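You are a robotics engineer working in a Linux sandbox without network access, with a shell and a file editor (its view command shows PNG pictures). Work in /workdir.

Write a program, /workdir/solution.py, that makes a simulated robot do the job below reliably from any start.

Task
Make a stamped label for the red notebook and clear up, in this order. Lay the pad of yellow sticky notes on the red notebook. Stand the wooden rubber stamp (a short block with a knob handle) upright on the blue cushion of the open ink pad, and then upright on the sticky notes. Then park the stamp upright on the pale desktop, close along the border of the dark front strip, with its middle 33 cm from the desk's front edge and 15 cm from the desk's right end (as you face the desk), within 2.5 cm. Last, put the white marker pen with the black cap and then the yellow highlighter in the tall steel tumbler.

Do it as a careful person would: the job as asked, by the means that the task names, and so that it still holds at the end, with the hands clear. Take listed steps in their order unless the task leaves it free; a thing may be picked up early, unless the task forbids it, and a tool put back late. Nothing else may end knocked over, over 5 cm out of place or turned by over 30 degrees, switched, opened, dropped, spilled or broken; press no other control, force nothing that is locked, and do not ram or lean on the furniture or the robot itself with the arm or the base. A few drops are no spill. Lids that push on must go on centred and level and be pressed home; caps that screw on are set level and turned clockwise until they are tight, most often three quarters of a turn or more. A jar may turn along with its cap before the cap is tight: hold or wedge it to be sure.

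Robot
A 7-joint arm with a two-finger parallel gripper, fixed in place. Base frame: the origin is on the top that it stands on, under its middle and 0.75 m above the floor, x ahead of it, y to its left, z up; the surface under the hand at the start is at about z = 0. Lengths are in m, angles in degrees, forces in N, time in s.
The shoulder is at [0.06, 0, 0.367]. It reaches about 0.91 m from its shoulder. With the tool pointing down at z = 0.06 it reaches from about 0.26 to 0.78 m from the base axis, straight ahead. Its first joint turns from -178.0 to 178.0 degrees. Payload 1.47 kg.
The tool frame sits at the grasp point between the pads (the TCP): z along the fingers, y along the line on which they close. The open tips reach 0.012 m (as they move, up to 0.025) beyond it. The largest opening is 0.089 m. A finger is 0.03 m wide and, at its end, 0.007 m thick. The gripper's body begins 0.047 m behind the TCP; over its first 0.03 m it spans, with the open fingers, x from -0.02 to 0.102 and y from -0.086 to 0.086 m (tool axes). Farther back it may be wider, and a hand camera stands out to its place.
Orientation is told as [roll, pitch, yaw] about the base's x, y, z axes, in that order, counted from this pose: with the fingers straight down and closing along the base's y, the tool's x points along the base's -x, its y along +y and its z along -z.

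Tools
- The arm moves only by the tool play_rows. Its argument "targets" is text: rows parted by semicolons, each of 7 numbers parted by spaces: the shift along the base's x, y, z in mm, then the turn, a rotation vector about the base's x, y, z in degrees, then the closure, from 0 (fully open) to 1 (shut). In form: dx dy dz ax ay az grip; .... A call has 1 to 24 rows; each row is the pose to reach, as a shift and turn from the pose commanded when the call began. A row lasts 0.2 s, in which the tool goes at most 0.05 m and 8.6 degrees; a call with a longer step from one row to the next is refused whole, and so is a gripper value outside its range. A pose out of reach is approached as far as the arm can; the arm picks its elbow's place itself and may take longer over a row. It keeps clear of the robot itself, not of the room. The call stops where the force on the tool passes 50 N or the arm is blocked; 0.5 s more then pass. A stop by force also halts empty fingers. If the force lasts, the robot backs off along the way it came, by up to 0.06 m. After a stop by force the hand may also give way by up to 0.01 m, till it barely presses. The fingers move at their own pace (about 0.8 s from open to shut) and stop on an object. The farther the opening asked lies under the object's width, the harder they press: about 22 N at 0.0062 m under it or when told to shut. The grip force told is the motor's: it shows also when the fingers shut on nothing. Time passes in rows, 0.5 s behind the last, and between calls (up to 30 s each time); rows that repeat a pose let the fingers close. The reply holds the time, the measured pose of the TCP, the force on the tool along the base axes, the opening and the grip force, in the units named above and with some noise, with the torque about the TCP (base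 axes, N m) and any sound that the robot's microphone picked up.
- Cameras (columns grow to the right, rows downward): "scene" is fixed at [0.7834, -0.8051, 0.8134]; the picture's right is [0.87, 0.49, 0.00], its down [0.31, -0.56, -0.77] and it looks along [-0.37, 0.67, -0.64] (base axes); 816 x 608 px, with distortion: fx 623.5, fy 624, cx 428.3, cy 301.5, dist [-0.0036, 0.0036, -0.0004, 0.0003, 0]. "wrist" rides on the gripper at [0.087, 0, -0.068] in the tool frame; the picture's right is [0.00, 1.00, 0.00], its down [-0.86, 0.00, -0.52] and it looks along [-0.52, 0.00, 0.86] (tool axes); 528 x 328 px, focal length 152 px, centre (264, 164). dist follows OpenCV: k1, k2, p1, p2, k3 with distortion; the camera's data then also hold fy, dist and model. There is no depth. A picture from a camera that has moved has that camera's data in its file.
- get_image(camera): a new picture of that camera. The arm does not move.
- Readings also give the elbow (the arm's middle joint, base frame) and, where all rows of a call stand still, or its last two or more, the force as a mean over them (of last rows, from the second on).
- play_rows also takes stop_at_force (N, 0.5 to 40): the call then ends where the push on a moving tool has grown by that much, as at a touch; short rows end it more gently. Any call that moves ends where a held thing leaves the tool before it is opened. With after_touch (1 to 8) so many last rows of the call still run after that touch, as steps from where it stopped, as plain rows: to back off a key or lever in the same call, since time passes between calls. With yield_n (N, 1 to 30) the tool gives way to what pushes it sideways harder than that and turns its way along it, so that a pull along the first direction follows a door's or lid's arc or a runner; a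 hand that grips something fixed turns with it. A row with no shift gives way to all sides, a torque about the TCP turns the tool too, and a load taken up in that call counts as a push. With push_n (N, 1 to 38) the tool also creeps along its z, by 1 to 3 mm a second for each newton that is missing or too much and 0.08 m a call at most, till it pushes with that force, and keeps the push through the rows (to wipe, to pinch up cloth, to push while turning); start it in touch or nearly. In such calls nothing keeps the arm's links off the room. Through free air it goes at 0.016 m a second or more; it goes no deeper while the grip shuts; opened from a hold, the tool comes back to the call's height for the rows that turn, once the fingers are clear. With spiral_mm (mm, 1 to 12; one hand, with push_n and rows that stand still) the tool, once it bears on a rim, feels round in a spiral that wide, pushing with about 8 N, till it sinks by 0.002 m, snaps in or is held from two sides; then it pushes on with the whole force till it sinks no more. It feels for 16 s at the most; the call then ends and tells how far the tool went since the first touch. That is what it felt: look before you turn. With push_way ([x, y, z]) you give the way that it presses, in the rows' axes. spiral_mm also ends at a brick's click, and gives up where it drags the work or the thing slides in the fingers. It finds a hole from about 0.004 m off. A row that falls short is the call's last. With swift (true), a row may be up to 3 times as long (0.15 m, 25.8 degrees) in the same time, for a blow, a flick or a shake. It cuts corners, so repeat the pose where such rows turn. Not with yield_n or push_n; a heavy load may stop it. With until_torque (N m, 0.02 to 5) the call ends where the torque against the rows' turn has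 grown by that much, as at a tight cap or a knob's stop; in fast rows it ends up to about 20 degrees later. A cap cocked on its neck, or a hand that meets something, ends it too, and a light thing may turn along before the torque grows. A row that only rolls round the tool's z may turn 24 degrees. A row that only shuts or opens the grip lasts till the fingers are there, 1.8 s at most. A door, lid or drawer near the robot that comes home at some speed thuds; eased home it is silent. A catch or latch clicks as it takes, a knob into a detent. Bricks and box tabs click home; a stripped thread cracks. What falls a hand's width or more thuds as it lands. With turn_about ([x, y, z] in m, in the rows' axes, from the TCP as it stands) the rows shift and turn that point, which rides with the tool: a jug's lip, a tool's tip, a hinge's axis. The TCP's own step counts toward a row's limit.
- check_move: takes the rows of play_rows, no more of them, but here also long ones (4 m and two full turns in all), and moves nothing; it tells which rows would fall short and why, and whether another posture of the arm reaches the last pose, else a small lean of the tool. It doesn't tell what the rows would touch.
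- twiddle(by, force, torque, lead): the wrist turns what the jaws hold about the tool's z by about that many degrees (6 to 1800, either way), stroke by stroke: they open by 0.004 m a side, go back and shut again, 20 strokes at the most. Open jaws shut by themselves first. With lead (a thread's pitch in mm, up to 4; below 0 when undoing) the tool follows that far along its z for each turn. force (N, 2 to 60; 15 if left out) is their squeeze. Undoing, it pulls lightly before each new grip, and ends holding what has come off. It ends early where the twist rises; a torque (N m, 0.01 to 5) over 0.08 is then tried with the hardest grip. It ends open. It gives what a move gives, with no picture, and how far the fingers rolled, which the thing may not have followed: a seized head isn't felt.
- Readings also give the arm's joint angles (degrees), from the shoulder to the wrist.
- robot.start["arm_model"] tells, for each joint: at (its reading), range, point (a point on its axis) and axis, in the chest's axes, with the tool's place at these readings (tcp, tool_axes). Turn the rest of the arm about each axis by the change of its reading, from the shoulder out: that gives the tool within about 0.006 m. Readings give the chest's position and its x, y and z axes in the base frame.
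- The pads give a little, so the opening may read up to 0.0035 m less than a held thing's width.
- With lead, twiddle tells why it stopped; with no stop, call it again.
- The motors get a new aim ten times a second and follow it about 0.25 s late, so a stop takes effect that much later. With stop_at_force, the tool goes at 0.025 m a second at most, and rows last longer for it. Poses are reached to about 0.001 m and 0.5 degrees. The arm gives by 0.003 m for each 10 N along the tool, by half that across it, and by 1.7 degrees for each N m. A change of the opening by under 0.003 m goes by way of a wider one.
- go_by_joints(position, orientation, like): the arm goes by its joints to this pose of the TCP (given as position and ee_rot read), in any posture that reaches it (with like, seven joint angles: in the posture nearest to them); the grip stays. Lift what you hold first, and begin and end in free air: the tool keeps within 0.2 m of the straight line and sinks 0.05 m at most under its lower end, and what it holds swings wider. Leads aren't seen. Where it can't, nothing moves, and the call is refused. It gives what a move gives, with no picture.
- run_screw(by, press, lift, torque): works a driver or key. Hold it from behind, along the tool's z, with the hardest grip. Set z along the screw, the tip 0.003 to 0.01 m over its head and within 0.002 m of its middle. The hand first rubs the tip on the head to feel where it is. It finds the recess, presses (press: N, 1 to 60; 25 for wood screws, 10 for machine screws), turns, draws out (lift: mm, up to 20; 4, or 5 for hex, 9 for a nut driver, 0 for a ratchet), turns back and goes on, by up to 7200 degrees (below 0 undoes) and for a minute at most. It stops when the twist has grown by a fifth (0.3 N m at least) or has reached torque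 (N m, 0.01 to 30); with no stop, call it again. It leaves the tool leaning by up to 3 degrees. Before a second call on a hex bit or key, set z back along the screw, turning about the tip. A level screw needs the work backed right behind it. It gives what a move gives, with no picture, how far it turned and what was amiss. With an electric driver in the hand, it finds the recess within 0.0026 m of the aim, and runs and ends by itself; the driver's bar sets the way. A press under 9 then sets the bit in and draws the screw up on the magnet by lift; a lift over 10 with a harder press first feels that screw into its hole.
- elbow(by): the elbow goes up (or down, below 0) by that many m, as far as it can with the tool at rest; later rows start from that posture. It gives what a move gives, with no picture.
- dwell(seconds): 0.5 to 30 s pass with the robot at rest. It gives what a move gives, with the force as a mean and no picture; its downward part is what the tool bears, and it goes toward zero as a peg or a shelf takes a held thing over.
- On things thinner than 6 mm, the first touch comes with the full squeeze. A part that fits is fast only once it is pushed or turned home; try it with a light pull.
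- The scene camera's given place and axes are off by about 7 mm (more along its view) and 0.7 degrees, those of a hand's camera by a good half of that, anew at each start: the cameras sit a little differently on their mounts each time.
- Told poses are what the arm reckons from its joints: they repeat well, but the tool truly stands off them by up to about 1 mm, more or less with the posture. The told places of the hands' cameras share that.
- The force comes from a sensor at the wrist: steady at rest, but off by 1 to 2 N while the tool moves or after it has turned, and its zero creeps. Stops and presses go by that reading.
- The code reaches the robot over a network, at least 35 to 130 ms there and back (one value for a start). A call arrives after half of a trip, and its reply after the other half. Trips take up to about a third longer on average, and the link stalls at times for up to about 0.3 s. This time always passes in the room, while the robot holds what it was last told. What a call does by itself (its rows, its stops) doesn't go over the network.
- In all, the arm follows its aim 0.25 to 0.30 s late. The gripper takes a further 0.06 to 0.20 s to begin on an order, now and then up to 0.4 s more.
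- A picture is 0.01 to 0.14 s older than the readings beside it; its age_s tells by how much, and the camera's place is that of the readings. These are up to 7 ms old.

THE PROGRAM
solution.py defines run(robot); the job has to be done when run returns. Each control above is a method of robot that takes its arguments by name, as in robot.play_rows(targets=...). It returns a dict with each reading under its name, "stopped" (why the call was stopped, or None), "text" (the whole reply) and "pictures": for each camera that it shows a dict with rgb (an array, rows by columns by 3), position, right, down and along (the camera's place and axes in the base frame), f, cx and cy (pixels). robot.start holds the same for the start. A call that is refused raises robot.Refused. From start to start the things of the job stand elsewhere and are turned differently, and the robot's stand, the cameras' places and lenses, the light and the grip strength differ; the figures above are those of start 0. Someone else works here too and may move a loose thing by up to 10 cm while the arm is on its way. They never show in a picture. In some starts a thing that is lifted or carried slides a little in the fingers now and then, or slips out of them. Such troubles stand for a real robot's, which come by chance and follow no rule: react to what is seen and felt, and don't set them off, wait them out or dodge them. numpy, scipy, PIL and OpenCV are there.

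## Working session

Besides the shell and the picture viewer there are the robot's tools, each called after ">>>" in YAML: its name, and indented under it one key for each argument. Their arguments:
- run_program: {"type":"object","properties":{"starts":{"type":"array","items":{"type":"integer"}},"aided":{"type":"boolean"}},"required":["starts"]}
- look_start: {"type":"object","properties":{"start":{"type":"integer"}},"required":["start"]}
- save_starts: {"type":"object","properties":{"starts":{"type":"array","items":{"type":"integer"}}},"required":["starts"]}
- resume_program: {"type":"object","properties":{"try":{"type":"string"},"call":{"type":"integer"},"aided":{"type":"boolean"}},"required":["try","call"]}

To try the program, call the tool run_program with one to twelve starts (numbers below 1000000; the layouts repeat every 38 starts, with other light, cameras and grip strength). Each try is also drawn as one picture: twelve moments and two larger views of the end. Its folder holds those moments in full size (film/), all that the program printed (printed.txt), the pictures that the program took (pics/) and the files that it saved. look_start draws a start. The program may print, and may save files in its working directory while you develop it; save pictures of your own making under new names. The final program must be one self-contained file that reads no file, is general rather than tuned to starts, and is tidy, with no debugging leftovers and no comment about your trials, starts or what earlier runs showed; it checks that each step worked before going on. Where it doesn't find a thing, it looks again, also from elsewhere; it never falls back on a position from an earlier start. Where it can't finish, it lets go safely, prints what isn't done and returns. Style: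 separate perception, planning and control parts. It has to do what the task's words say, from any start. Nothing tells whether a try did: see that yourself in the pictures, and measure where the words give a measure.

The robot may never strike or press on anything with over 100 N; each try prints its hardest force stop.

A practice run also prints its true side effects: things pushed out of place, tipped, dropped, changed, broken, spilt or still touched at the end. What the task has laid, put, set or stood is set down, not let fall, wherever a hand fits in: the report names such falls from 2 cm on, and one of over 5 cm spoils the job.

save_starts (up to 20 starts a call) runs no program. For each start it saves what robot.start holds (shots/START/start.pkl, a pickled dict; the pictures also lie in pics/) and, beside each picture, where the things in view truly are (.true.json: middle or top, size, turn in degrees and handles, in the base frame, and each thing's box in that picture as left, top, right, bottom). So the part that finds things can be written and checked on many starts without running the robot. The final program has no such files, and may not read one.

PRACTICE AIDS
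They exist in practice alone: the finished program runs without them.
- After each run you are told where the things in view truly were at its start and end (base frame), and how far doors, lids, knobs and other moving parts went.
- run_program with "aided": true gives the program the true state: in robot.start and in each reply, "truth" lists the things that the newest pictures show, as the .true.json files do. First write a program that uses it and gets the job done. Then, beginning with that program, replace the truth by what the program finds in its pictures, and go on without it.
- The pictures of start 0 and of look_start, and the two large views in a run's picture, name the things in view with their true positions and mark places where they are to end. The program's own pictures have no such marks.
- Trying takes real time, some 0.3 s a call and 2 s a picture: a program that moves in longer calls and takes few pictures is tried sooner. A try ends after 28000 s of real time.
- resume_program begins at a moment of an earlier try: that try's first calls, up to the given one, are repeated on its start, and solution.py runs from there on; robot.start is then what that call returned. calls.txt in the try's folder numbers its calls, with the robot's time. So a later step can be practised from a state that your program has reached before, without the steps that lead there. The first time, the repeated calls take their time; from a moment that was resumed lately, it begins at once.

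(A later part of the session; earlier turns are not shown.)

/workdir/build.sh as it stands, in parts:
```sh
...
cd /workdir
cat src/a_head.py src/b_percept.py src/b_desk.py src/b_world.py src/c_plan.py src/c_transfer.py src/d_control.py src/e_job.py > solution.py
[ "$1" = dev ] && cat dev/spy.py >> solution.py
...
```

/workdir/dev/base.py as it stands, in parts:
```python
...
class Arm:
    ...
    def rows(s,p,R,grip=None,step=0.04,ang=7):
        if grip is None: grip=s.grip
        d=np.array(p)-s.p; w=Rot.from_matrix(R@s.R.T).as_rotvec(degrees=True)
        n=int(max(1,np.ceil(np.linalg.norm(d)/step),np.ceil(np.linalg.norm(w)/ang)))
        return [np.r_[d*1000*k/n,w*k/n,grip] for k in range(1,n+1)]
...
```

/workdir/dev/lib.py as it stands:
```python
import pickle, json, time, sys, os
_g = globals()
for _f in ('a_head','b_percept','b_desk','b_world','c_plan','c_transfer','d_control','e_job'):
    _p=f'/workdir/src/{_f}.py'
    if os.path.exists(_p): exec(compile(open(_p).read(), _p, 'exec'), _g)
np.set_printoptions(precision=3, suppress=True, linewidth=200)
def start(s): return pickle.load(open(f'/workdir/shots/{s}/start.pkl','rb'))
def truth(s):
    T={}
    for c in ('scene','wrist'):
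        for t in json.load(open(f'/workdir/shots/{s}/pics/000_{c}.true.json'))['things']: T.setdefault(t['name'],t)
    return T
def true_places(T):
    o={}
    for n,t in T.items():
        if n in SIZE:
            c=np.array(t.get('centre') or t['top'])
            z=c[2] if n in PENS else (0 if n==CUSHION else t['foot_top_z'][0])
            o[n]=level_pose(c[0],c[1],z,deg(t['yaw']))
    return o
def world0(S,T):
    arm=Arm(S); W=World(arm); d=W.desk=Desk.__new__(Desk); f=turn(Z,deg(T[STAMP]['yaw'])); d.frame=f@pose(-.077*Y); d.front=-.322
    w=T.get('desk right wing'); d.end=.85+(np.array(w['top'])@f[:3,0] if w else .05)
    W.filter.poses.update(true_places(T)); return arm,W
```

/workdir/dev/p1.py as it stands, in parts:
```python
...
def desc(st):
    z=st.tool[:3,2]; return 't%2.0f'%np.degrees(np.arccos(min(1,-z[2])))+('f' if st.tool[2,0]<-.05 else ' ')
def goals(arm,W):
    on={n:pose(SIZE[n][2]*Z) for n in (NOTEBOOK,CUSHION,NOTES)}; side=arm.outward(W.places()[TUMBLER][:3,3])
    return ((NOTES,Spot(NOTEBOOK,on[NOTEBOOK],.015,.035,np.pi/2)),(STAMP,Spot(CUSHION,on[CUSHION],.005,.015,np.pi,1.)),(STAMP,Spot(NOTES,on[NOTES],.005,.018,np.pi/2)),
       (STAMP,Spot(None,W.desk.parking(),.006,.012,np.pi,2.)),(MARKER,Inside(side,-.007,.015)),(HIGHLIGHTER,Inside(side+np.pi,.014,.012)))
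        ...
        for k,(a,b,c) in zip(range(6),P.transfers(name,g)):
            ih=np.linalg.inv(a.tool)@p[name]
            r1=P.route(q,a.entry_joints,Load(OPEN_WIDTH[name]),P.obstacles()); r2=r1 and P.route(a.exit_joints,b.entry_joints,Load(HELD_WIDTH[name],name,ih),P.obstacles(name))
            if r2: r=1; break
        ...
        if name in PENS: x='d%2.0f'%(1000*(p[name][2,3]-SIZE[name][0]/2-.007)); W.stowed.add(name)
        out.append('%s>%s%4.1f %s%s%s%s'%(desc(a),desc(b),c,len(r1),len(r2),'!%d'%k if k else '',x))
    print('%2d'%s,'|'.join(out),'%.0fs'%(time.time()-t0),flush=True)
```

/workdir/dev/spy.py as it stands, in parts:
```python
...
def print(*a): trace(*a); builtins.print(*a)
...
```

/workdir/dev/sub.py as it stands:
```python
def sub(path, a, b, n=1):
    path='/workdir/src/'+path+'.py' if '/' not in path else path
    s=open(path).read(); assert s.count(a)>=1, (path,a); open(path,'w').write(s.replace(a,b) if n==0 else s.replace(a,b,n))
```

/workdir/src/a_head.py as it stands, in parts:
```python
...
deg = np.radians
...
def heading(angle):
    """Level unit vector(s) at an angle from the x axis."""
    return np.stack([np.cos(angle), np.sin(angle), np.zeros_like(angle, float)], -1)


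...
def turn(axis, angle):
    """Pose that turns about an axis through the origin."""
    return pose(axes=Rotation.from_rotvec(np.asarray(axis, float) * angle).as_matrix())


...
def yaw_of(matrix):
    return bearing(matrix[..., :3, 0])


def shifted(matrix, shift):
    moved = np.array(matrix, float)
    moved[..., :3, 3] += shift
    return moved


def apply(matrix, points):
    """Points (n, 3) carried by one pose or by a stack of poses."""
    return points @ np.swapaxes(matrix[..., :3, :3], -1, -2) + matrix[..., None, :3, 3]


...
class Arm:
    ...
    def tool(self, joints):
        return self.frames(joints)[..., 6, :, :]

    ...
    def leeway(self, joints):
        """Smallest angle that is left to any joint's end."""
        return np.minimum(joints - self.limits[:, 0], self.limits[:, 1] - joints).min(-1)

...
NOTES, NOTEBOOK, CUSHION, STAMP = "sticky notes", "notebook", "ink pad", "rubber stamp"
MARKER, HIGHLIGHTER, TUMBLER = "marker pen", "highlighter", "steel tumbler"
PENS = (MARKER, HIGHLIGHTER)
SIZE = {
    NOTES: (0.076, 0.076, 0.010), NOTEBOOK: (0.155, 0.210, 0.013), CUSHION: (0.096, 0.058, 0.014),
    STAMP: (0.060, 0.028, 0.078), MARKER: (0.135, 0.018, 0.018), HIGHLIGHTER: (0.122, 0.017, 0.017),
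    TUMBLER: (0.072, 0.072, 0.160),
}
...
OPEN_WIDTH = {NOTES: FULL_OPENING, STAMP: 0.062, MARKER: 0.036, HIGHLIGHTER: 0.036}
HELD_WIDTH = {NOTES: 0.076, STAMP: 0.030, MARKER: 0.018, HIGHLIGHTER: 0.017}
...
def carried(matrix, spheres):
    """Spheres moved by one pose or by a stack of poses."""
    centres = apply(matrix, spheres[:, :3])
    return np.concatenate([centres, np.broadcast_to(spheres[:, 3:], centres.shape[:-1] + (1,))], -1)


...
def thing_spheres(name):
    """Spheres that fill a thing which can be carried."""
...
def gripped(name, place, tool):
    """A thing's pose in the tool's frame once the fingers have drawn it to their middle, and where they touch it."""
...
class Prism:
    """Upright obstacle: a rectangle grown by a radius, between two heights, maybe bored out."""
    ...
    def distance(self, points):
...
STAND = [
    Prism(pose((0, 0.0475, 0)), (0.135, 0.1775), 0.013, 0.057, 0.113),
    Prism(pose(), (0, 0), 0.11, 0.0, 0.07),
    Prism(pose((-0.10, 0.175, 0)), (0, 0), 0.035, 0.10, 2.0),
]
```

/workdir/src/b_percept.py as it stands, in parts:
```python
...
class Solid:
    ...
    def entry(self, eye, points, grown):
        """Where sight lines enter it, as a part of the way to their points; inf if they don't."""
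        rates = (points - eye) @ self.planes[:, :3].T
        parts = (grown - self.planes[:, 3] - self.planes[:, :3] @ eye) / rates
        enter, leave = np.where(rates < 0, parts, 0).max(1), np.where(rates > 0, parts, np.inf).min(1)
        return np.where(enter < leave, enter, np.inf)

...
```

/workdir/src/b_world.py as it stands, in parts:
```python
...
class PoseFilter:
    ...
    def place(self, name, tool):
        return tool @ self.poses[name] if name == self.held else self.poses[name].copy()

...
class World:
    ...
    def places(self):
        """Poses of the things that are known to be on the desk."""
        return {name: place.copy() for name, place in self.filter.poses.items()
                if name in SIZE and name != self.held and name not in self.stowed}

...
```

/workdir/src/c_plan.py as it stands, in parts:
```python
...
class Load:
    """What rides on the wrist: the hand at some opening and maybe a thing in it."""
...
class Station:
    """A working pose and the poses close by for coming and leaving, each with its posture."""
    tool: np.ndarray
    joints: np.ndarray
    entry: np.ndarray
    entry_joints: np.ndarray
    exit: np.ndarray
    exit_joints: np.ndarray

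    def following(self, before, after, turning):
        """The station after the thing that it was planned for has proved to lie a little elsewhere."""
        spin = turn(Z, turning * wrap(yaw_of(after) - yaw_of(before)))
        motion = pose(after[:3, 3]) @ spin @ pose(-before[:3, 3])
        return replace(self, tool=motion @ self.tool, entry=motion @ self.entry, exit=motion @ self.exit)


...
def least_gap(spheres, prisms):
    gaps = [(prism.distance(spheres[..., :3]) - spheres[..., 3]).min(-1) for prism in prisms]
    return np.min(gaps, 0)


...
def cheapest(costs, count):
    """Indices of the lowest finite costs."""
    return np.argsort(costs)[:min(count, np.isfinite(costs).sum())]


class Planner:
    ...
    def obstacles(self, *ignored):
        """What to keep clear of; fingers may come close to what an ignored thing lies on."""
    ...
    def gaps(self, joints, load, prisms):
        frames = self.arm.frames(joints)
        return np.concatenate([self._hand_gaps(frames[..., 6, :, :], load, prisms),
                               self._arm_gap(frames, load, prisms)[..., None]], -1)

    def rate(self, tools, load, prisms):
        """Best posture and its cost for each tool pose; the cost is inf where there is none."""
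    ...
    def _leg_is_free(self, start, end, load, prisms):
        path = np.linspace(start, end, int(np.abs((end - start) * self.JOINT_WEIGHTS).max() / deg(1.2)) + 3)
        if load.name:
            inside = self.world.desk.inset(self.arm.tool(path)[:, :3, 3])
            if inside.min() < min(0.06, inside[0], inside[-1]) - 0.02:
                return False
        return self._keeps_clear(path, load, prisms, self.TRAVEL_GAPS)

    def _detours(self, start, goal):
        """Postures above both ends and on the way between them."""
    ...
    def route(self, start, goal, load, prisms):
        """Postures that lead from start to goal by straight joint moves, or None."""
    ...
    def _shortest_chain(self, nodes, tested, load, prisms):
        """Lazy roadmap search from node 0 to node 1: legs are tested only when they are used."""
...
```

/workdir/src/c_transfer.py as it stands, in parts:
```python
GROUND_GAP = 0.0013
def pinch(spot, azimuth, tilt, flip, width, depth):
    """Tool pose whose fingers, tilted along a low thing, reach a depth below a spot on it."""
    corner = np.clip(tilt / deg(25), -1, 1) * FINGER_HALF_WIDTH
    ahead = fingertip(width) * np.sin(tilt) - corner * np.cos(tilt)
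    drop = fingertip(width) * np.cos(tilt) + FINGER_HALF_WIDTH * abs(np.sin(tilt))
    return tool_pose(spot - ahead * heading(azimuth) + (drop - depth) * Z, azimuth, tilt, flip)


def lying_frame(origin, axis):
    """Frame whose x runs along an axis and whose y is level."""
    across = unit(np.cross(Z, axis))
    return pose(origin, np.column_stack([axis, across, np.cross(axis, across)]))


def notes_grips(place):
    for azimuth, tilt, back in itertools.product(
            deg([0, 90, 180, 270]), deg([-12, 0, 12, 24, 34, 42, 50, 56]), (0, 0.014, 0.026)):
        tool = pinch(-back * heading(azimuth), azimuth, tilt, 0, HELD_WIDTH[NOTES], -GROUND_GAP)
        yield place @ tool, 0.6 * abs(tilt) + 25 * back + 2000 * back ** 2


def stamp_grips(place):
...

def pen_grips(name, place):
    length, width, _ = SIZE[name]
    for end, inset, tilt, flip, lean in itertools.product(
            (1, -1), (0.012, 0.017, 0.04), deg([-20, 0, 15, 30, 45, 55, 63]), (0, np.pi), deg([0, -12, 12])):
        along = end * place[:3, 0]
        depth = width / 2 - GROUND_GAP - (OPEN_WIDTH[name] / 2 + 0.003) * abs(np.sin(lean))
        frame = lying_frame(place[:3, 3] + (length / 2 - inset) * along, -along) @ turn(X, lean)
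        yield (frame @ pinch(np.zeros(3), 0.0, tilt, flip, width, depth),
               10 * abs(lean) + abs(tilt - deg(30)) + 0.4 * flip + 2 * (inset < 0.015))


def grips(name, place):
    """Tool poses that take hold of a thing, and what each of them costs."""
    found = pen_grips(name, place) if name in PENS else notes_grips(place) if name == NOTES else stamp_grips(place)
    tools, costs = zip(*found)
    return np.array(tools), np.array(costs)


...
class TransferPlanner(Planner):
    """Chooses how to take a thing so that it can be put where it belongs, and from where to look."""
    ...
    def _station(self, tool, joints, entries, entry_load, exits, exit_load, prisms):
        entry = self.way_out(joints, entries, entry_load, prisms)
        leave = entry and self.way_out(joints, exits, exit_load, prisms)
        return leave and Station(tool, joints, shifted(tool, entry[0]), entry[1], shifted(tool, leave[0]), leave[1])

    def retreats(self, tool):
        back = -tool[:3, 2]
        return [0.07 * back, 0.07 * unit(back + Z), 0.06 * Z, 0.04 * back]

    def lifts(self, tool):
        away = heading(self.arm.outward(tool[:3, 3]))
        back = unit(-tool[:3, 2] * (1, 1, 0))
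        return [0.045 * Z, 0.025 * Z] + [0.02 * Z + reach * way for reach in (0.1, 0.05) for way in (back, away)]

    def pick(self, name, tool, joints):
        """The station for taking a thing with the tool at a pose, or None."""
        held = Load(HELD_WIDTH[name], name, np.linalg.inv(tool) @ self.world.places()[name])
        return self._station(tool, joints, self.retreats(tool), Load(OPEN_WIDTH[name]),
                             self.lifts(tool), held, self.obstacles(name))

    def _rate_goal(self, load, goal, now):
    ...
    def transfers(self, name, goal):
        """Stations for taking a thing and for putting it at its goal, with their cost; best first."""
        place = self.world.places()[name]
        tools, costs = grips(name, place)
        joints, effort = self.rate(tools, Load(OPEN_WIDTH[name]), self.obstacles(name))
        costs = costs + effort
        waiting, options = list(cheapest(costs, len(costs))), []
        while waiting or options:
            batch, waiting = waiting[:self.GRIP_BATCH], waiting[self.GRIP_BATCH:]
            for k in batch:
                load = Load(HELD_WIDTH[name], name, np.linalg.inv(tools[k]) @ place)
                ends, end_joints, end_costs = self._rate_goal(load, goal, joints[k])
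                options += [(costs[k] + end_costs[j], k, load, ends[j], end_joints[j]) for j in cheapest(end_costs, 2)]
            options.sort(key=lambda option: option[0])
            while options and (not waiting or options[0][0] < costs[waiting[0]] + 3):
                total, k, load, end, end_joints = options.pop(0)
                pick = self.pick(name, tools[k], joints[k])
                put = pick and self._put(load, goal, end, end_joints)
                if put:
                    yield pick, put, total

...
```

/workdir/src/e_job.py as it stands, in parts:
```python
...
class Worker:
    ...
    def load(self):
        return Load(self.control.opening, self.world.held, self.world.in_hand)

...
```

View /tmp/v.png

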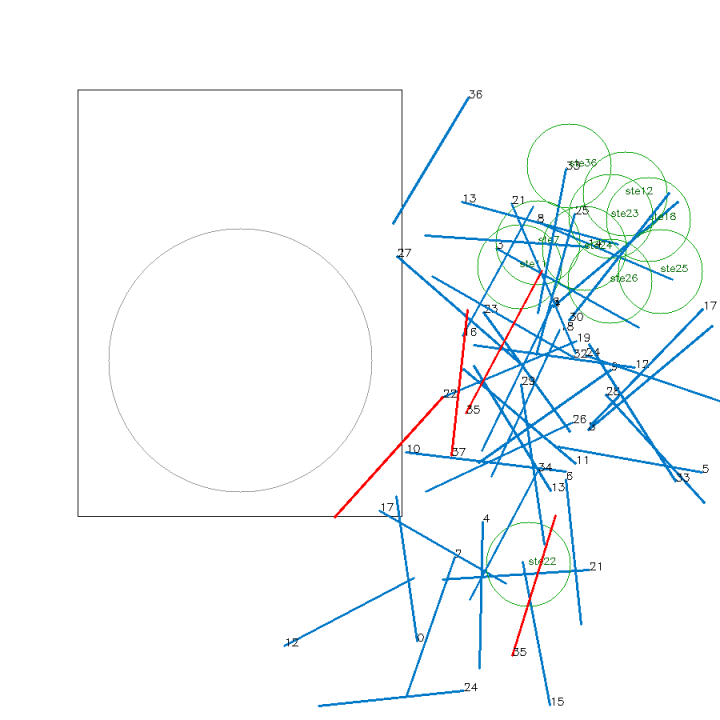

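```bash
cd /workdir/dev && export OMP_NUM_THREADS=1 OPENBLAS_NUM_THREADS=1 && python3 - <<'E'
from sub import sub
sub('c_transfer','''def pen_grips(name, place):
    length, width, _ = SIZE[name]
    for end, inset, tilt, flip, lean in itertools.product(
            (1, -1), (0.012, 0.017, 0.04), deg([-20, 0, 15, 30, 45, 55, 63]), (0, np.pi), deg([0, -12, 12])):
        along = end * place[:3, 0]
        depth = width / 2 - GROUND_GAP - (OPEN_WIDTH[name] / 2 + 0.003) * abs(np.sin(lean))
        frame = lying_frame(place[:3, 3] + (length / 2 - inset) * along, -along) @ turn(X, lean)
        yield (frame @ pinch(np.zeros(3), 0.0, tilt, flip, width, depth),
               10 * abs(lean) + abs(tilt - deg(30)) + 0.4 * flip + 2 * (inset < 0.015))


def grips(name, place):
    """Tool poses that take hold of a thing, and what each of them costs."""
    found = pen_grips(name, place) if name in PENS else notes_grips(place) if name == NOTES else stamp_grips(place)
    tools, costs = zip(*found)
    return np.array(tools), np.array(costs)
''','''def pen_grips(name, place, opening, skews):
    """Grips near the ends; a skewed one swings the pen round as the fingers close."""
    length, width, _ = SIZE[name]
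    for end, inset, tilt, flip, lean, skew in itertools.product(
            (1, -1), (0.012, 0.017, 0.04), deg([-20, 0, 15, 30, 38, 45, 55, 63]), (0, np.pi), deg([0, -12, 12]), skews):
        along = end * place[:3, 0]
        depth = width / 2 - GROUND_GAP - (opening / 2 + 0.003) * abs(np.sin(lean))
        frame = lying_frame(place[:3, 3] + (length / 2 - inset) * along, -along) @ turn(Z, skew) @ turn(X, lean)
        yield (frame @ pinch(np.zeros(3), 0.0, tilt, flip, width, depth),
               10 * abs(lean) + abs(tilt - deg(30)) + 0.4 * flip + 2 * (inset < 0.015) + 5 * abs(skew))


def grips(name, place):
    """Ways of taking hold of a thing, as the fingers' opening with tool poses and their costs; the plainest first."""
    if name in PENS:
        ways = [(opening, pen_grips(name, place, opening, deg(skews)))
                for opening, skews in ((OPEN_WIDTH[name], [0]), (0.042, [-14, 14]), (0.05, [-28, 28]), (0.06, [-40, 40]))]
    else:
        ways = [(OPEN_WIDTH[name], notes_grips(place) if name == NOTES else stamp_grips(place))]
    for opening, found in ways:
        yield opening, *map(np.array, zip(*found))
''')
sub('c_plan','''    """A working pose and the poses close by for coming and leaving, each with its posture."""
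    tool: np.ndarray''','''    """A working pose and the poses close by for coming and leaving, each with its posture."""
    opening: float
    tool: np.ndarray''')
sub('c_transfer','''        return leave and Station(tool, joints, shifted(tool, entry[0]), entry[1], shifted(tool, leave[0]), leave[1])''',
'''        return leave and Station(entry_load.opening, tool, joints,
                                 shifted(tool, entry[0]), entry[1], shifted(tool, leave[0]), leave[1])''')
sub('c_transfer','''    def pick(self, name, tool, joints):
        """The station for taking a thing with the tool at a pose, or None."""
        held = Load(HELD_WIDTH[name], name, np.linalg.inv(tool) @ self.world.places()[name])
        return self._station(tool, joints, self.retreats(tool), Load(OPEN_WIDTH[name]),
                             self.lifts(tool), held, self.obstacles(name))
''','''    def _pick(self, load, opening, tool, joints):
        return self._station(tool, joints, self.retreats(tool), Load(opening), self.lifts(tool), load, self.obstacles(load.name))
''')
sub('c_transfer','''        place = self.world.places()[name]
        tools, costs = grips(name, place)
        joints, effort = self.rate(tools, Load(OPEN_WIDTH[name]), self.obstacles(name))
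        costs = costs + effort
        waiting, options = list(cheapest(costs, len(costs))), []
''','''        for opening, tools, costs in grips(name, self.world.places()[name]):
            yield from self._transfers(name, goal, opening, tools, costs)

    def _transfers(self, name, goal, opening, tools, costs):
        joints, effort = self.rate(tools, Load(opening), self.obstacles(name))
        costs = costs + effort
        waiting, options = list(cheapest(costs, len(costs))), []
''')
sub('c_transfer','''load = Load(HELD_WIDTH[name], name, np.linalg.inv(tools[k]) @ place)''','''load = Load(HELD_WIDTH[name], name, gripped(name, self.world.places()[name], tools[k])[0])''')
sub('c_transfer','pick = self.pick(name, tools[k], joints[k])','pick = self._pick(load, opening, tools[k], joints[k])')
sub('/workdir/dev/p1.py','ih=np.linalg.inv(a.tool)@p[name]','ih=gripped(name,p[name],a.tool)[0]')
sub('/workdir/dev/p1.py','Load(OPEN_WIDTH[name]),P','Load(a.opening),P')
sub('/workdir/dev/p1.py',"out.append('%s>%s","x+=' o%.0f'%(1000*a.opening) if a.opening!=OPEN_WIDTH[name] else ''\n        out.append('%s>%s")
E
python3 p1.py 22 35 37 6 18 20
cat > v3.py <<'E'
from p1 import *
rng=np.random.default_rng(int(sys.argv[1])); res=[]
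while len(res)<int(sys.argv[2]):
    s=rng.integers(38); S=start(s); T=truth(s); arm,W=world0(S,T); P=TransferPlanner(arm,W); p=W.filter.poses
    G=goals(arm,W); name,g=G[4+rng.integers(2)]
    for n,gg in G[:4]: p[n]=gg.frame(W.places())
    if name==HIGHLIGHTER: W.stowed.add(MARKER)
    d=rng.uniform(.05,.10)*heading(rng.uniform(0,7)); pl=shifted(p[name],d)@turn(Z,rng.normal(0,.2))
    sp=carried(pl,thing_spheres(name))
    if least_gap(sp,P.obstacles(name)[1:])<.003 or W.desk.inset(sp[:,:3]).min()<0: continue
    out=Prism(STAND[0].frame,STAND[0].half,0,-1,1).distance(apply(pl,np.array([[-.5,0,0],[.5,0,0]])*SIZE[name][0]))
    p[name]=pl; q=deg(S['joint angles']); r=None; t0=time.time(); k=-1
    for k,(a,b,c) in zip(range(8),P.transfers(name,g)):
        ih=gripped(name,p[name],a.tool)[0]
        r1=P.route(q,a.entry_joints,Load(a.opening),P.obstacles()); r2=r1 and P.route(a.exit_joints,b.entry_joints,Load(HELD_WIDTH[name],name,ih),P.obstacles(name))
        if r2: r=a.opening; break
    res.append(r)
    if r!=.036 or k: print(s,name[:4],pl[:2,3],'%.0f'%np.degrees(yaw_of(pl)),'ends out',np.sort(out),'->',r,k,'tumb %.3f'%np.linalg.norm((pl-p[TUMBLER])[:2,3]),'%.0fs'%(time.time()-t0),flush=True)
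print(len(res),sum(r is None for r in res))
E
(python3 v3.py 1 150 > o1.txt &  python3 v3.py 2 150 > o2.txt; wait); cat o1.txt o2.txt
```

```text
22 t34 >t34  1.0 12|t 0 >t 0  0.3 11|t 0 >t 0  0.7 11|t15 >t15  0.6 11|--NONE-- |t30 >t61f 3.5 22d81 9s
35 t34 >t34  0.9 11|t 0 >t 0  0.4 21|t 0 >t 0  0.7 11|t 0 >t 0  0.5 11|--NONE-- |t30 >t60f 3.8 12d81 11s
37 t42 >t42  1.2 12|t 0 >t 0  0.2 23|t 0 >t 0  0.7 13|t15 >t15  0.6 11|t 0 >t87f 3.2 22d62|t46 >t48f 8.1 12d75 o42 4s
 6 t42 >t42  1.0 12|t15 >t15  0.5 21|t 0 >t 0  0.5 11|t 0 >t 0  1.2 11|t12 >t86f 5.6 12!2d62|t30 >t60f 3.8 12d81 6s
18 --NONE(pull True)-- |t 0 >t 0  0.2 11|t 0 >t 0  0.7 11|t 0 >t 0  0.6 11|t 0 >t84f 4.8 23d62|t30 >t60f 3.5 32d81 4s
20 t24 >t24  0.8 11|t 0 >t 0  0.1 11|t 0 >t 0  0.7 11|t 0 >t 0  0.6 11|t12 >t87f 5.2 23d62|t 0 >t90f 3.6 22d72 4s
8 high [0.396 0.077] 143 ends out [0.213 0.31 ] -> 0.036 1 tumb 0.100 2s
19 high [ 0.294 -0.023] 22 ends out [0.102 0.216] -> 0.036 3 tumb 0.075 3s
15 mark [0.358 0.166] 179 ends out [0.155 0.29 ] -> None -1 tumb 0.232 0s
6 mark [ 0.157 -0.031] 71 ends out [-0.001  0.044] -> None 1 tumb 0.240 4s
19 high [ 0.27  -0.033] 11 ends out [0.075 0.195] -> 0.036 1 tumb 0.094 2s
35 mark [ 0.167 -0.027] -109 ends out [0.009 0.054] -> None 7 tumb 0.245 6s
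25 high [0.305 0.094] 64 ends out [0.142 0.197] -> 0.036 5 tumb 0.050 5s
16 high [0.167 0.101] -136 ends out [-0.012  0.076] -> 0.036 3 tumb 0.427 2s
33 high [0.177 0.067] 90 ends out [0.041 0.042] -> 0.05 0 tumb 0.360 0s
37 high [0.177 0.077] -84 ends out [0.036 0.049] -> 0.042 0 tumb 0.401 0s
18 mark [ 0.189 -0.06 ] 61 ends out [0.021 0.086] -> 0.036 3 tumb 0.233 6s
150 3
150 0
```

```bash
cd /workdir/dev && export OMP_NUM_THREADS=1 OPENBLAS_NUM_THREADS=1 && cat > v4.py <<'E'
from p1 import *
for s in map(int,sys.argv[1:]):
    S=start(s); T=truth(s); arm,W=world0(S,T); P=TransferPlanner(arm,W); p=W.filter.poses
    G=goals(arm,W); name,g=G[4]
    for n,gg in G[:4]: p[n]=gg.frame(W.places())
    print({n[:6]:v[:2,3] for n,v in W.places().items()})
    q=deg(S['joint angles'])
    for k,(a,b,c) in zip(range(8),P.transfers(name,g)):
        ih=gripped(name,p[name],a.tool)[0]; L=Load(HELD_WIDTH[name],name,ih); t=time.time()
        r1=P.route(q,a.entry_joints,Load(a.opening),P.obstacles()); r2=P.route(a.exit_joints,b.entry_joints,L,P.obstacles(name))
        print(k,desc(a),a.opening,'%.1f'%c,a.tool[:3,3],'entry',(a.entry-a.tool)[:3,3],P.gaps(a.entry_joints,Load(a.opening),P.obstacles()),'exit',(a.exit-a.tool)[:3,3],P.gaps(a.exit_joints,L,P.obstacles(name)),np.degrees(a.joints).round(),r1 and len(r1),r2 and len(r2),'%.1f'%(time.time()-t))
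E
python3 v4.py 22 35
```

```text
{'sticky': array([ 0.156, -0.392]), 'notebo': array([ 0.156, -0.392]), 'rubber': array([ 0.488, -0.573]), 'ink pa': array([ 0.476, -0.413]), 'marker': array([ 0.124, -0.081]), 'steel ': array([ 0.24, -0.17]), 'highli': array([-0.168, -0.331])}
0 t46  0.042 10.1 [ 0.17  -0.04   0.034] entry [0.047 0.019 0.048] [0.052 0.033 1.    0.056] exit [ 0.094 -0.035  0.02 ] [0.02  0.017 0.018 0.068] [ 64.  41. -42. 157.  33.  46. 124.] 2 None 0.8
1 t63  0.05 7.2 [ 0.086 -0.134  0.026] entry [-0.015 -0.061  0.032] [0.035 0.019 1.    0.059] exit [-0.024 -0.097  0.02 ] [0.02  0.036 0.019 0.059] [-137.   53.   34.  137.  -23.   67. -151.] 2 None 0.8
2 t38  0.05 8.3 [ 0.161 -0.042  0.03 ] entry [0.04  0.015 0.055] [0.06  0.021 1.    0.034] exit [ 0.092 -0.039  0.02 ] [0.02  0.022 0.019 0.063] [ -67.   37.   48.  161.  -65.   56. -150.] 2 None 0.8
3 t38  0.05 8.4 [ 0.161 -0.042  0.03 ] entry [0.04  0.015 0.055] [0.06  0.021 1.    0.034] exit [ 0.092 -0.039  0.02 ] [0.02  0.022 0.019 0.063] [ -67.   37.   48.  161.  -65.   56. -150.] 2 None 0.8
4 t63  0.05 8.9 [ 0.083 -0.137  0.026] entry [-0.015 -0.061  0.032] [0.035 0.023 1.    0.059] exit [-0.024 -0.097  0.02 ] [0.02  0.036 0.019 0.059] [-138.   53.   34.  136.  -23.   67. -151.] 1 None 0.8
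5 t46  0.05 9.2 [ 0.166 -0.046  0.035] entry [0.05  0.007 0.048] [0.053 0.035 1.    0.063] exit [0.049 0.007 0.02 ] [0.019 0.023 0.007 0.062] [ 54.  41. -43. 156.  35.  49. 126.] 2 None 0.8
6 t38  0.05 9.9 [ 0.164 -0.039  0.03 ] entry [0.04  0.015 0.055] [0.06  0.024 1.    0.037] exit [ 0.094 -0.035  0.02 ] [0.02  0.021 0.019 0.063] [ -66.   38.   48.  161.  -64.   56. -149.] 2 None 0.9
7 t38  0.05 10.0 [ 0.164 -0.039  0.03 ] entry [0.04  0.015 0.055] [0.06  0.024 1.    0.037] exit [ 0.094 -0.035  0.02 ] [0.02  0.021 0.019 0.063] [ -66.   38.   48.  161.  -64.   56. -149.] 2 None 1.0
{'sticky': array([ 0.478, -0.155]), 'notebo': array([ 0.478, -0.155]), 'rubber': array([ 0.75, -0.06]), 'ink pa': array([0.712, 0.038]), 'marker': array([0.22 , 0.015]), 'steel ': array([0.366, 0.116]), 'highli': array([ 0.245, -0.188])}
0 t15  0.036 4.0 [0.243 0.058 0.029] entry [0.005 0.009 0.039] [0.041 0.019 1.    0.03 ] exit [0.    0.    0.045] [0.045 0.029 0.036 0.018] [103.  36. -50. 164.  75.  26.  97.] None None 2.2
1 t15  0.036 4.3 [0.232 0.037 0.029] entry [0.005 0.009 0.039] [0.041 0.026 1.    0.019] exit [0.    0.    0.025] [0.025 0.036 0.041 0.039] [101.  36. -48. 166.  80.  25.  91.] None None 3.1
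2 t32  0.036 5.0 [0.239 0.062 0.034] entry [0.005 0.037 0.059] [0.062 0.027 1.    0.065] exit [0.    0.    0.045] [0.045 0.028 0.036 0.057] [  34.   19.    0.  160.  -47.   32. -157.] 2 None 1.1
3 t 0  0.036 5.0 [0.244 0.06  0.026] entry [0.   0.   0.04] [0.042 0.027 1.    0.019] exit [0.    0.    0.045] [0.045 0.04  0.036 0.016] [101.  35. -51. 166. 110.  29.  61.] None 3 1.7
4 t 0  0.036 5.1 [0.244 0.06  0.026] entry [0.   0.   0.04] [0.042 0.027 1.    0.019] exit [0.    0.    0.045] [0.045 0.04  0.036 0.016] [101.  35. -51. 166. 110.  29.  61.] 2 None 1.4
5 t15f 0.036 5.1 [0.243 0.058 0.029] entry [0.009 0.016 0.068] [0.07  0.023 1.    0.061] exit [0.    0.    0.025] [0.025 0.023 0.041 0.043] [ 13.  16.   0. 166. -58.  13.   9.] 2 None 1.0
6 t30  0.036 5.2 [0.233 0.039 0.03 ] entry [0.009 0.016 0.068] [0.071 0.02  1.    0.028] exit [0.    0.    0.045] [0.045 0.02  0.036 0.031] [ 98.  38. -48. 161.  43.  31. 123.] 2 None 1.2
7 t32  0.036 5.3 [0.228 0.041 0.034] entry [0.005 0.037 0.059] [0.062 0.037 1.    0.065] exit [0.    0.    0.045] [0.045 0.031 0.036 0.055] [  31.   18.    0.  163.  -53.   31. -154.] 2 3 0.7
```

```bash
cd /workdir/dev && export OMP_NUM_THREADS=1 OPENBLAS_NUM_THREADS=1 && cat > v5.py <<'E'
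from p1 import *
for s,kk in ((22,0),(22,1),(35,0),(35,2)):
    S=start(s); T=truth(s); arm,W=world0(S,T); P=TransferPlanner(arm,W); p=W.filter.poses
    G=goals(arm,W); name,g=G[4]
    for n,gg in G[:4]: p[n]=gg.frame(W.places())
    a,b,c=list(itertools.islice(P.transfers(name,g),kk+1))[-1]
    ih=gripped(name,p[name],a.tool)[0]; L=Load(HELD_WIDTH[name],name,ih); O=P.obstacles(name)
    print(s,np.degrees(a.exit_joints).round(),np.degrees(b.entry_joints).round(),P.gaps(b.entry_joints,L,O))
    for d in P._detours(a.exit_joints,b.entry_joints):
        t=time.time(); print('  ',np.degrees(d).round().astype(int),P.gaps(d,L,O),int(P._leg_is_free(a.exit_joints,d,L,O)),int(P._leg_is_free(d,b.entry_joints,L,O)),'%.2f'%(time.time()-t)) if s==22 and kk==0 or s==35 and kk==2 else 0
E
python3 v5.py
```

```text
22 [ 54.  44. -48. 143.  20.  55. 124.] [-19. -23.  13. 147. -33.  86. -58.] [0.191 0.13  0.041 0.073]
   [ 62  36 -59 145  13  61 126] [0.07  0.034 0.006 0.059] 1 0 0.01
   [ 40  50 -51 115  13  72 120] [0.07  0.025 0.012 0.072] 0 0 0.02
   [ 82  35 -82 146  11  73 122] [0.14  0.035 0.025 0.05 ] 0 0 0.02
   [ 45  42 -58 116   7  79 120] [0.14  0.095 0.012 0.072] 0 0 0.01
   [ 41 -12 -41 140 -21  95 152] [0.24  0.099 0.089 0.072] 0 1 0.02
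   [ 52  32 -67 112  -1  91 120] [0.24  0.145 0.088 0.069] 0 0 0.01
   [-20  -2   0 124   0  58 124] [0.191 0.221 0.143 0.089] 0 1 0.01
   [-20  -5   0 103   0  83 124] [0.341 0.326 0.234 0.089] 0 1 0.01
   [-21 -27  15 142 -32  92 -64] [0.241 0.18  0.086 0.059] 0 1 0.01
   [-13  -5   0 123 -40  89 -64] [0.241 0.203 0.112 0.077] 0 1 0.01
   [-20 -29  14 133 -33 102 -70] [0.311 0.25  0.154 0.057] 0 1 0.01
   [-33  -9  19 115 -38  96 -72] [0.311 0.268 0.17  0.073] 0 1 0.01
   [-18 -27  12 116 -36 115 -78] [0.411 0.35  0.252 0.065] 0 1 0.02
   [-19  -7   8  99 -41 109 -80] [0.411 0.364 0.263 0.069] 0 1 0.01
   [-38  -2   0 124   0  58 -58] [0.191 0.189 0.143 0.08 ] 0 0 0.01
   [-38  -5   0 103   0  83 -58] [0.341 0.305 0.282 0.08 ] 0 1 0.02
   [ 13   1 -13 144  -8  80  34] [0.077 0.079 0.038 0.08 ] 0 0 0.02
   [ 12  26 -17 111  -5  88  26] [0.077 0.113 0.027 0.081] 0 0 0.01
   [ 13  -8 -13 140  -9  93  34] [0.147 0.116 0.038 0.077] 0 0 0.01
   [ 11  19 -15 108  -7  98  26] [0.147 0.165 0.097 0.081] 0 1 0.01
   [ 17 -16 -15 130 -10 111  34] [0.247 0.2   0.097 0.067] 0 1 0.01
   [ 14  13 -18  98  -9 113  24] [0.247 0.233 0.143 0.081] 0 1 0.01
   [-10  -2   0 124   0  58  33] [0.191 0.225 0.141 0.08 ] 0 0 0.01
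   [-10  -5   0 103   0  83  33] [0.341 0.348 0.291 0.08 ] 0 1 0.01
22 [-136.   57.   38.  118.  -21.   82. -152.] [-116.  -12.   69.  123.    7.   98.   -8.] [0.191 0.132 0.041 0.086]
35 [127.  33. -77. 169.  58.  34. 108.] [ 74.  -6. -10. 148. -62.  89. -44.] [0.191 0.092 0.041 0.087]
35 [  21.    6.   15.  164.  -39.   41. -166.] [ 92.   8. -39. 126. -38.  93. -48.] [0.191 0.121 0.041 0.085]
   [  56   -8  -17  166  -30   52 -174] [0.095 0.044 0.036 0.068] 1 0 0.01
   [ -10   20   42  135  -42   62 -174] [ 0.095 -0.011 -0.007  0.068] 0 0 0.02
   [  69  -27  -29  163  -32   73 -174] [0.165 0.088 0.067 0.068] 1 1 0.01
   [ -43   23   80  133  -44   77 -174] [0.165 0.015 0.005 0.068] 0 0 0.02
   [  77  -41  -28  153  -30   97 -174] [0.265 0.147 0.138 0.068] 1 1 0.02
   [ 122  -33  -76  126  -45   98 -174] [0.265 0.111 0.105 0.068] 0 1 0.02
   [  19   -2    0  124    0   58 -166] [0.214 0.136 0.055 0.064] 0 0 0.02
   [  19   -5    0  103    0   83 -166] [0.364 0.275 0.205 0.064] 0 1 0.02
   [ 74   2 -19 122 -41 102 -50] [0.241 0.161 0.086 0.084] 0 1 0.01
   [ 85  18 -39 108 -38  96 -60] [0.241 0.18  0.089 0.074] 0 1 0.01
   [120  -4 -63 115 -45 113 -54] [0.311 0.224 0.154 0.082] 0 1 0.02
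   [ 90  14 -44 102 -40 103 -66] [0.311 0.239 0.156 0.076] 0 1 0.01
   [110  -6 -50 102 -49 125 -64] [0.411 0.318 0.252 0.077] 0 1 0.02
   [ 90  12 -44  89 -45 114 -76] [0.411 0.329 0.254 0.071] 0 1 0.01
   [ 25  -2   0 124   0  58 -48] [0.214 0.136 0.133 0.076] 0 0 0.01
   [ 25  -5   0 103   0  83 -48] [0.364 0.275 0.258 0.073] 0 1 0.02
   [ 111   -2  -65  144  -38   76 -110] [0.15  0.032 0.034 0.058] 0 0 0.01
   [  58   15  -20  125  -36   73 -120] [0.15  0.038 0.002 0.057] 0 0 0.01
   [  64  -10  -16  140  -37   87 -116] [0.22  0.101 0.096 0.057] 0 1 0.01
   [  54    7  -14  122  -37   83 -124] [0.22  0.103 0.061 0.056] 0 1 0.01
   [  60  -17  -11  131  -36  102 -124] [0.32  0.201 0.185 0.056] 0 1 0.01
   [ 101    1  -60  113  -37   96 -132] [0.32  0.202 0.16  0.056] 0 1 0.01
   [  18   -2    0  124    0   58 -107] [0.214 0.135 0.095 0.059] 0 0 0.02
   [  18   -5    0  103    0   83 -107] [0.364 0.274 0.22  0.059] 0 1 0.02
```

```bash
cd /workdir/dev && export OMP_NUM_THREADS=1 OPENBLAS_NUM_THREADS=1 && python3 - <<'E'
from sub import sub
sub('c_plan','''    def route(self, start, goal, load, prisms):''','''    def _escape(self, joints, load, prisms):
        """Postures, each a short step from the last, that lead from a tight place into the open."""
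        postures = []
        for _ in range(10):
            steps = joints + self.random.normal(0, deg(3), (120, 7)) / np.sqrt(self.JOINT_WEIGHTS)
            room = np.column_stack([self.gaps(steps, load, prisms) / self.TRAVEL_GAPS, self.arm.leeway(steps) / deg(3)])
            best = np.log(np.clip(room, 1e-6, (8, 3, 3, 3, 3))).sum(1).argmax()
            joints = steps[best]
            postures.append(joints)
            if room[best, :3].min() > 3:
                break
        return [posture for posture in postures if self.arm.leeway(posture) > deg(2)]

    def route(self, start, goal, load, prisms):''')
sub('c_plan','''        for _ in range(3):
            nodes += [p for p in extra if self.arm.leeway(p) > deg(3)
                      and (self.gaps(p, load, prisms) >= self.TRAVEL_GAPS).all()]
            chain = self._shortest_chain(np.array(nodes), tested, load, prisms)
            if chain:
                return chain
            picks = self.random.integers(len(nodes), size=(40, 2))
            extra = np.array(nodes)[picks].mean(1) + self.random.normal(0, deg(14), (40, 7))
        return None
''','''        needed = np.minimum(self.TRAVEL_GAPS, self.gaps(np.array(nodes), load, prisms).min(0))
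        for _ in range(3):
            nodes += [p for p in extra if self.arm.leeway(p) > deg(2) and (self.gaps(p, load, prisms) >= needed).all()]
            chain = self._shortest_chain(np.array(nodes), tested, load, prisms)
            if chain:
                return chain
            picks = self.random.integers(len(nodes), size=(20, 2))
            extra = [*(np.array(nodes)[picks].mean(1) + self.random.normal(0, deg(14), (20, 7))),
                     *self._escape(start, load, prisms), *self._escape(goal, load, prisms)]
        return None
''')
sub('c_plan','return [posture for posture in postures if self.arm.leeway(posture) > deg(2)]','return postures')
E
python3 v4.py 22 35 | cut -c1-30,150-; (python3 v3.py 1 200 > o1.txt &  python3 v3.py 3 200 > o2.txt; wait); cat o1.txt o2.txt
```

```text
{'sticky': array([ 0.156, -0.3: array([ 0.124, -0.081]), 'steel ': array([ 0.24, -0.17]), 'highli': array([-0.168, -0.331])}
0 t46  0.042 10.1 [ 0.17  -0.064.  41. -42. 157.  33.  46. 124.] 2 None 0.9
1 t63  0.05 7.2 [ 0.086 -0.134-137.   53.   34.  137.  -23.   67. -151.] 2 None 0.7
2 t38  0.05 8.3 [ 0.161 -0.0427.   37.   48.  161.  -65.   56. -150.] 2 None 0.8
3 t38  0.05 8.4 [ 0.161 -0.0427.   37.   48.  161.  -65.   56. -150.] 2 None 0.9
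4 t63  0.05 8.9 [ 0.083 -0.137-138.   53.   34.  136.  -23.   67. -151.] 1 None 0.6
5 t46  0.05 9.2 [ 0.166 -0.04641. -43. 156.  35.  49. 126.] 2 None 2.1
6 t38  0.05 9.9 [ 0.164 -0.0396.   38.   48.  161.  -64.   56. -149.] 2 None 0.7
7 t38  0.05 10.0 [ 0.164 -0.0366.   38.   48.  161.  -64.   56. -149.] 2 None 1.4
{'sticky': array([ 0.478, -0.1ray([0.22 , 0.015]), 'steel ': array([0.366, 0.116]), 'highli': array([ 0.245, -0.188])}
0 t15  0.036 4.0 [0.243 0.058 . -50. 164.  75.  26.  97.] 4 5 4.2
1 t15  0.036 4.3 [0.232 0.037 . -48. 166.  80.  25.  91.] 4 4 6.7
2 t32  0.036 5.0 [0.239 0.062 19.    0.  160.  -47.   32. -157.] 2 3 0.7
3 t 0  0.036 5.0 [0.244 0.06  51. 166. 110.  29.  61.] 4 4 3.0
4 t 0  0.036 5.1 [0.244 0.06  51. 166. 110.  29.  61.] 4 4 3.1
5 t15f 0.036 5.1 [0.243 0.058 .   0. 166. -58.  13.   9.] 2 2 0.8
6 t30  0.036 5.2 [0.233 0.039 . -48. 161.  43.  31. 123.] 3 4 1.8
7 t32  0.036 5.3 [0.228 0.041 18.    0.  163.  -53.   31. -154.] 2 2 0.8
15 mark [0.358 0.166] 179 ends out [0.155 0.29 ] -> None -1 tumb 0.232 1s
36 high [0.111 0.189] 56 ends out [-0.058  0.018] -> 0.036 2 tumb 0.165 3s
6 mark [ 0.157 -0.031] 71 ends out [-0.001  0.044] -> 0.05 0 tumb 0.240 2s
25 high [0.305 0.094] 64 ends out [0.142 0.197] -> 0.036 1 tumb 0.050 3s
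33 high [0.177 0.067] 90 ends out [0.041 0.042] -> 0.05 0 tumb 0.360 1s
37 high [0.177 0.077] -84 ends out [0.036 0.049] -> 0.042 0 tumb 0.401 0s
18 mark [ 0.189 -0.06 ] 61 ends out [0.021 0.086] -> 0.036 1 tumb 0.233 3s
15 mark [0.444 0.16 ] 176 ends out [0.242 0.376] -> None -1 tumb 0.183 0s
200 2
35 mark [0.171 0.101] -124 ends out [-0.001  0.074] -> 0.036 1 tumb 0.195 2s
18 mark [0.164 0.007] 54 ends out [-0.011  0.069] -> 0.036 1 tumb 0.208 3s
36 high [0.098 0.152] 82 ends out [-0.045 -0.013] -> None -1 tumb 0.176 0s
25 high [0.268 0.119] 93 ends out [0.13  0.135] -> 0.036 1 tumb 0.094 3s
36 high [0.109 0.239] 70 ends out [-0.043  0.071] -> 0.036 3 tumb 0.182 3s
200 1
```

```bash
cd /workdir/dev && export OMP_NUM_THREADS=1 OPENBLAS_NUM_THREADS=1 && cat > v5.py <<'E'
from p1 import *
for s,kk in ((22,0),(22,1)):
    S=start(s); T=truth(s); arm,W=world0(S,T); P=TransferPlanner(arm,W); p=W.filter.poses
    G=goals(arm,W); name,g=G[4]
    for n,gg in G[:4]: p[n]=gg.frame(W.places())
    a,b,c=list(itertools.islice(P.transfers(name,g),kk+1))[-1]
    ih=gripped(name,p[name],a.tool)[0]; L=Load(HELD_WIDTH[name],name,ih); O=P.obstacles(name)
    print(s,np.degrees(a.exit_joints).round(),np.degrees(b.entry_joints).round(),P.gaps(a.exit_joints,L,O)); q=a.exit_joints
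    for d in P._escape(a.exit_joints,L,O):
        print('  ',np.degrees(d).round().astype(int),arm.tool(d)[:3,3],P.gaps(d,L,O),int(P._leg_is_free(q,d,L,O)),int(P._leg_is_free(d,b.entry_joints,L,O)),W.desk.inset(arm.tool(d)[:3,3])); q=d
print(np.degrees(arm.limits).T)
E
python3 v5.py
```

```text
22 [ 54.  44. -48. 143.  20.  55. 124.] [-19. -23.  13. 147. -33.  86. -58.] [0.02  0.017 0.018 0.068]
   [ 55  40 -47 142  11  58 122] [ 0.267 -0.071  0.073] [0.04  0.027 0.014 0.067] 1 0 0.5372097853653641
   [ 53  41 -48 138  10  65 134] [ 0.276 -0.072  0.087] [0.053 0.037 0.015 0.068] 1 0 0.5436386898530843
   [ 51  38 -56 135  14  68 139] [ 0.3   -0.086  0.113] [0.079 0.038 0.02  0.069] 1 0 0.5501462959497685
   [ 51  34 -59 132  12  73 152] [ 0.322 -0.082  0.144] [0.109 0.055 0.033 0.07 ] 1 0 0.568709999093106
   [ 53  29 -58 130  10  81 148] [ 0.321 -0.053  0.17 ] [0.135 0.078 0.054 0.068] 1 0 0.5886925764938555
   [ 53  27 -63 128  10  90 157] [ 0.304 -0.057  0.206] [0.172 0.078 0.074 0.068] 1 0 0.5734275646332265
22 [-136.   57.   38.  118.  -21.   82. -152.] [-116.  -12.   69.  123.    7.   98.   -8.] [0.02  0.036 0.019 0.059]
   [-146   54   43  117  -17   81 -141] [ 0.047 -0.271  0.069] [0.032 0.047 0.018 0.057] 0 0 0.24046563175772562
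   [-148   53   47  118  -11   77 -135] [ 0.08  -0.302  0.09 ] [0.05  0.049 0.045 0.056] 1 0 0.24163389092463922
   [-150   54   54  112   -6   77 -126] [ 0.097 -0.367  0.133] [0.09  0.084 0.075 0.056] 1 0 0.20792069047502965
   [-156   56   62  108    6   71 -130] [ 0.118 -0.45   0.201] [0.169 0.152 0.148 0.056] 1 1 0.16456659048540687
[[-175. -116. -175.   -3. -175.  -95. -175.]
 [ 175.  118.  175.  181.  175.  178.  175.]]
```

```bash
cd /workdir/dev && export OMP_NUM_THREADS=1 OPENBLAS_NUM_THREADS=1 && python3 - <<'E'
from sub import sub
sub('c_plan','needed = np.minimum(self.TRAVEL_GAPS, self.gaps(np.array(nodes), load, prisms).min(0))','needed = np.minimum(self.TRAVEL_GAPS, 0.7 * self.gaps(np.array(nodes), load, prisms).min(0))')
sub('c_plan','needed = np.minimum(needed, gaps[end] - 0.002 + 0.08 * away)','needed = np.minimum(needed, np.minimum(gaps[end] - 0.002, 0.8 * gaps[end]) + 0.08 * away)')
E
python3 v4.py 22 | cut -c1-30,150-; python3 - <<'E'
from lib import *
import collections
# clutter: how near to the border do other things come?
for s in range(38):
    T=truth(s); f=turn(Z,deg(T[STAMP]['yaw'])); rows=[]
    for n,t in T.items():
        if n in SIZE or n.startswith('desk') or 'size' not in t: continue
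        c=np.array(t.get('centre') or t['top']); l=c@f[:3,:3]
        if l[0]>0.05 and l[1]<.3 and c[2]>0: rows.append((round(l[1]+.077,2),round(l[0],2),n[:14],np.round(t['size'],2).tolist()))
    own=max((np.array(T[n].get('centre') or T[n]['top'])@f[:3,1]+.077,n[:6]) for n in SIZE if n in T)
    if s<14: print(s,'%.2f %s'%own,sorted(rows)[:3])
E
```

```text
{'sticky': array([ 0.156, -0.3: array([ 0.124, -0.081]), 'steel ': array([ 0.24, -0.17]), 'highli': array([-0.168, -0.331])}
0 t46  0.042 10.1 [ 0.17  -0.064.  41. -42. 157.  33.  46. 124.] 2 3 1.8
1 t63  0.05 7.2 [ 0.086 -0.134-137.   53.   34.  137.  -23.   67. -151.] 2 None 1.0
2 t38  0.05 8.3 [ 0.161 -0.0427.   37.   48.  161.  -65.   56. -150.] 2 4 0.9
3 t38  0.05 8.4 [ 0.161 -0.0427.   37.   48.  161.  -65.   56. -150.] 2 None 1.0
4 t63  0.05 8.9 [ 0.083 -0.137-138.   53.   34.  136.  -23.   67. -151.] 1 2 0.5
5 t46  0.05 9.2 [ 0.166 -0.04641. -43. 156.  35.  49. 126.] 2 4 3.8
6 t38  0.05 9.9 [ 0.164 -0.0396.   38.   48.  161.  -64.   56. -149.] 2 4 1.1
7 t38  0.05 10.0 [ 0.164 -0.0366.   38.   48.  161.  -64.   56. -149.] 2 5 1.0
0 0.18 ink pa []
1 0.20 steel  []
2 0.16 marker []
3 0.14 marker []
4 0.19 steel  [(np.float64(0.28), np.float64(0.52), 'rechargeable c', [0.01, 0.05, 0.01]), (np.float64(0.36), np.float64(0.24), 'disc writer', [0.17, 0.2, 0.04]), (np.float64(0.37), np.float64(0.45), 'battery charge', [0.08, 0.1, 0.02])]
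5 0.15 ink pa [(np.float64(0.28), np.float64(0.52), 'rechargeable c', [0.01, 0.05, 0.01]), (np.float64(0.36), np.float64(0.24), 'disc writer', [0.17, 0.2, 0.04]), (np.float64(0.37), np.float64(0.45), 'battery charge', [0.08, 0.1, 0.02])]
6 0.21 steel  []
7 0.18 ink pa []
8 0.17 highli []
9 0.19 steel  []
10 0.17 steel  []
11 0.15 steel  []
12 0.22 steel  []
13 0.19 marker []
```

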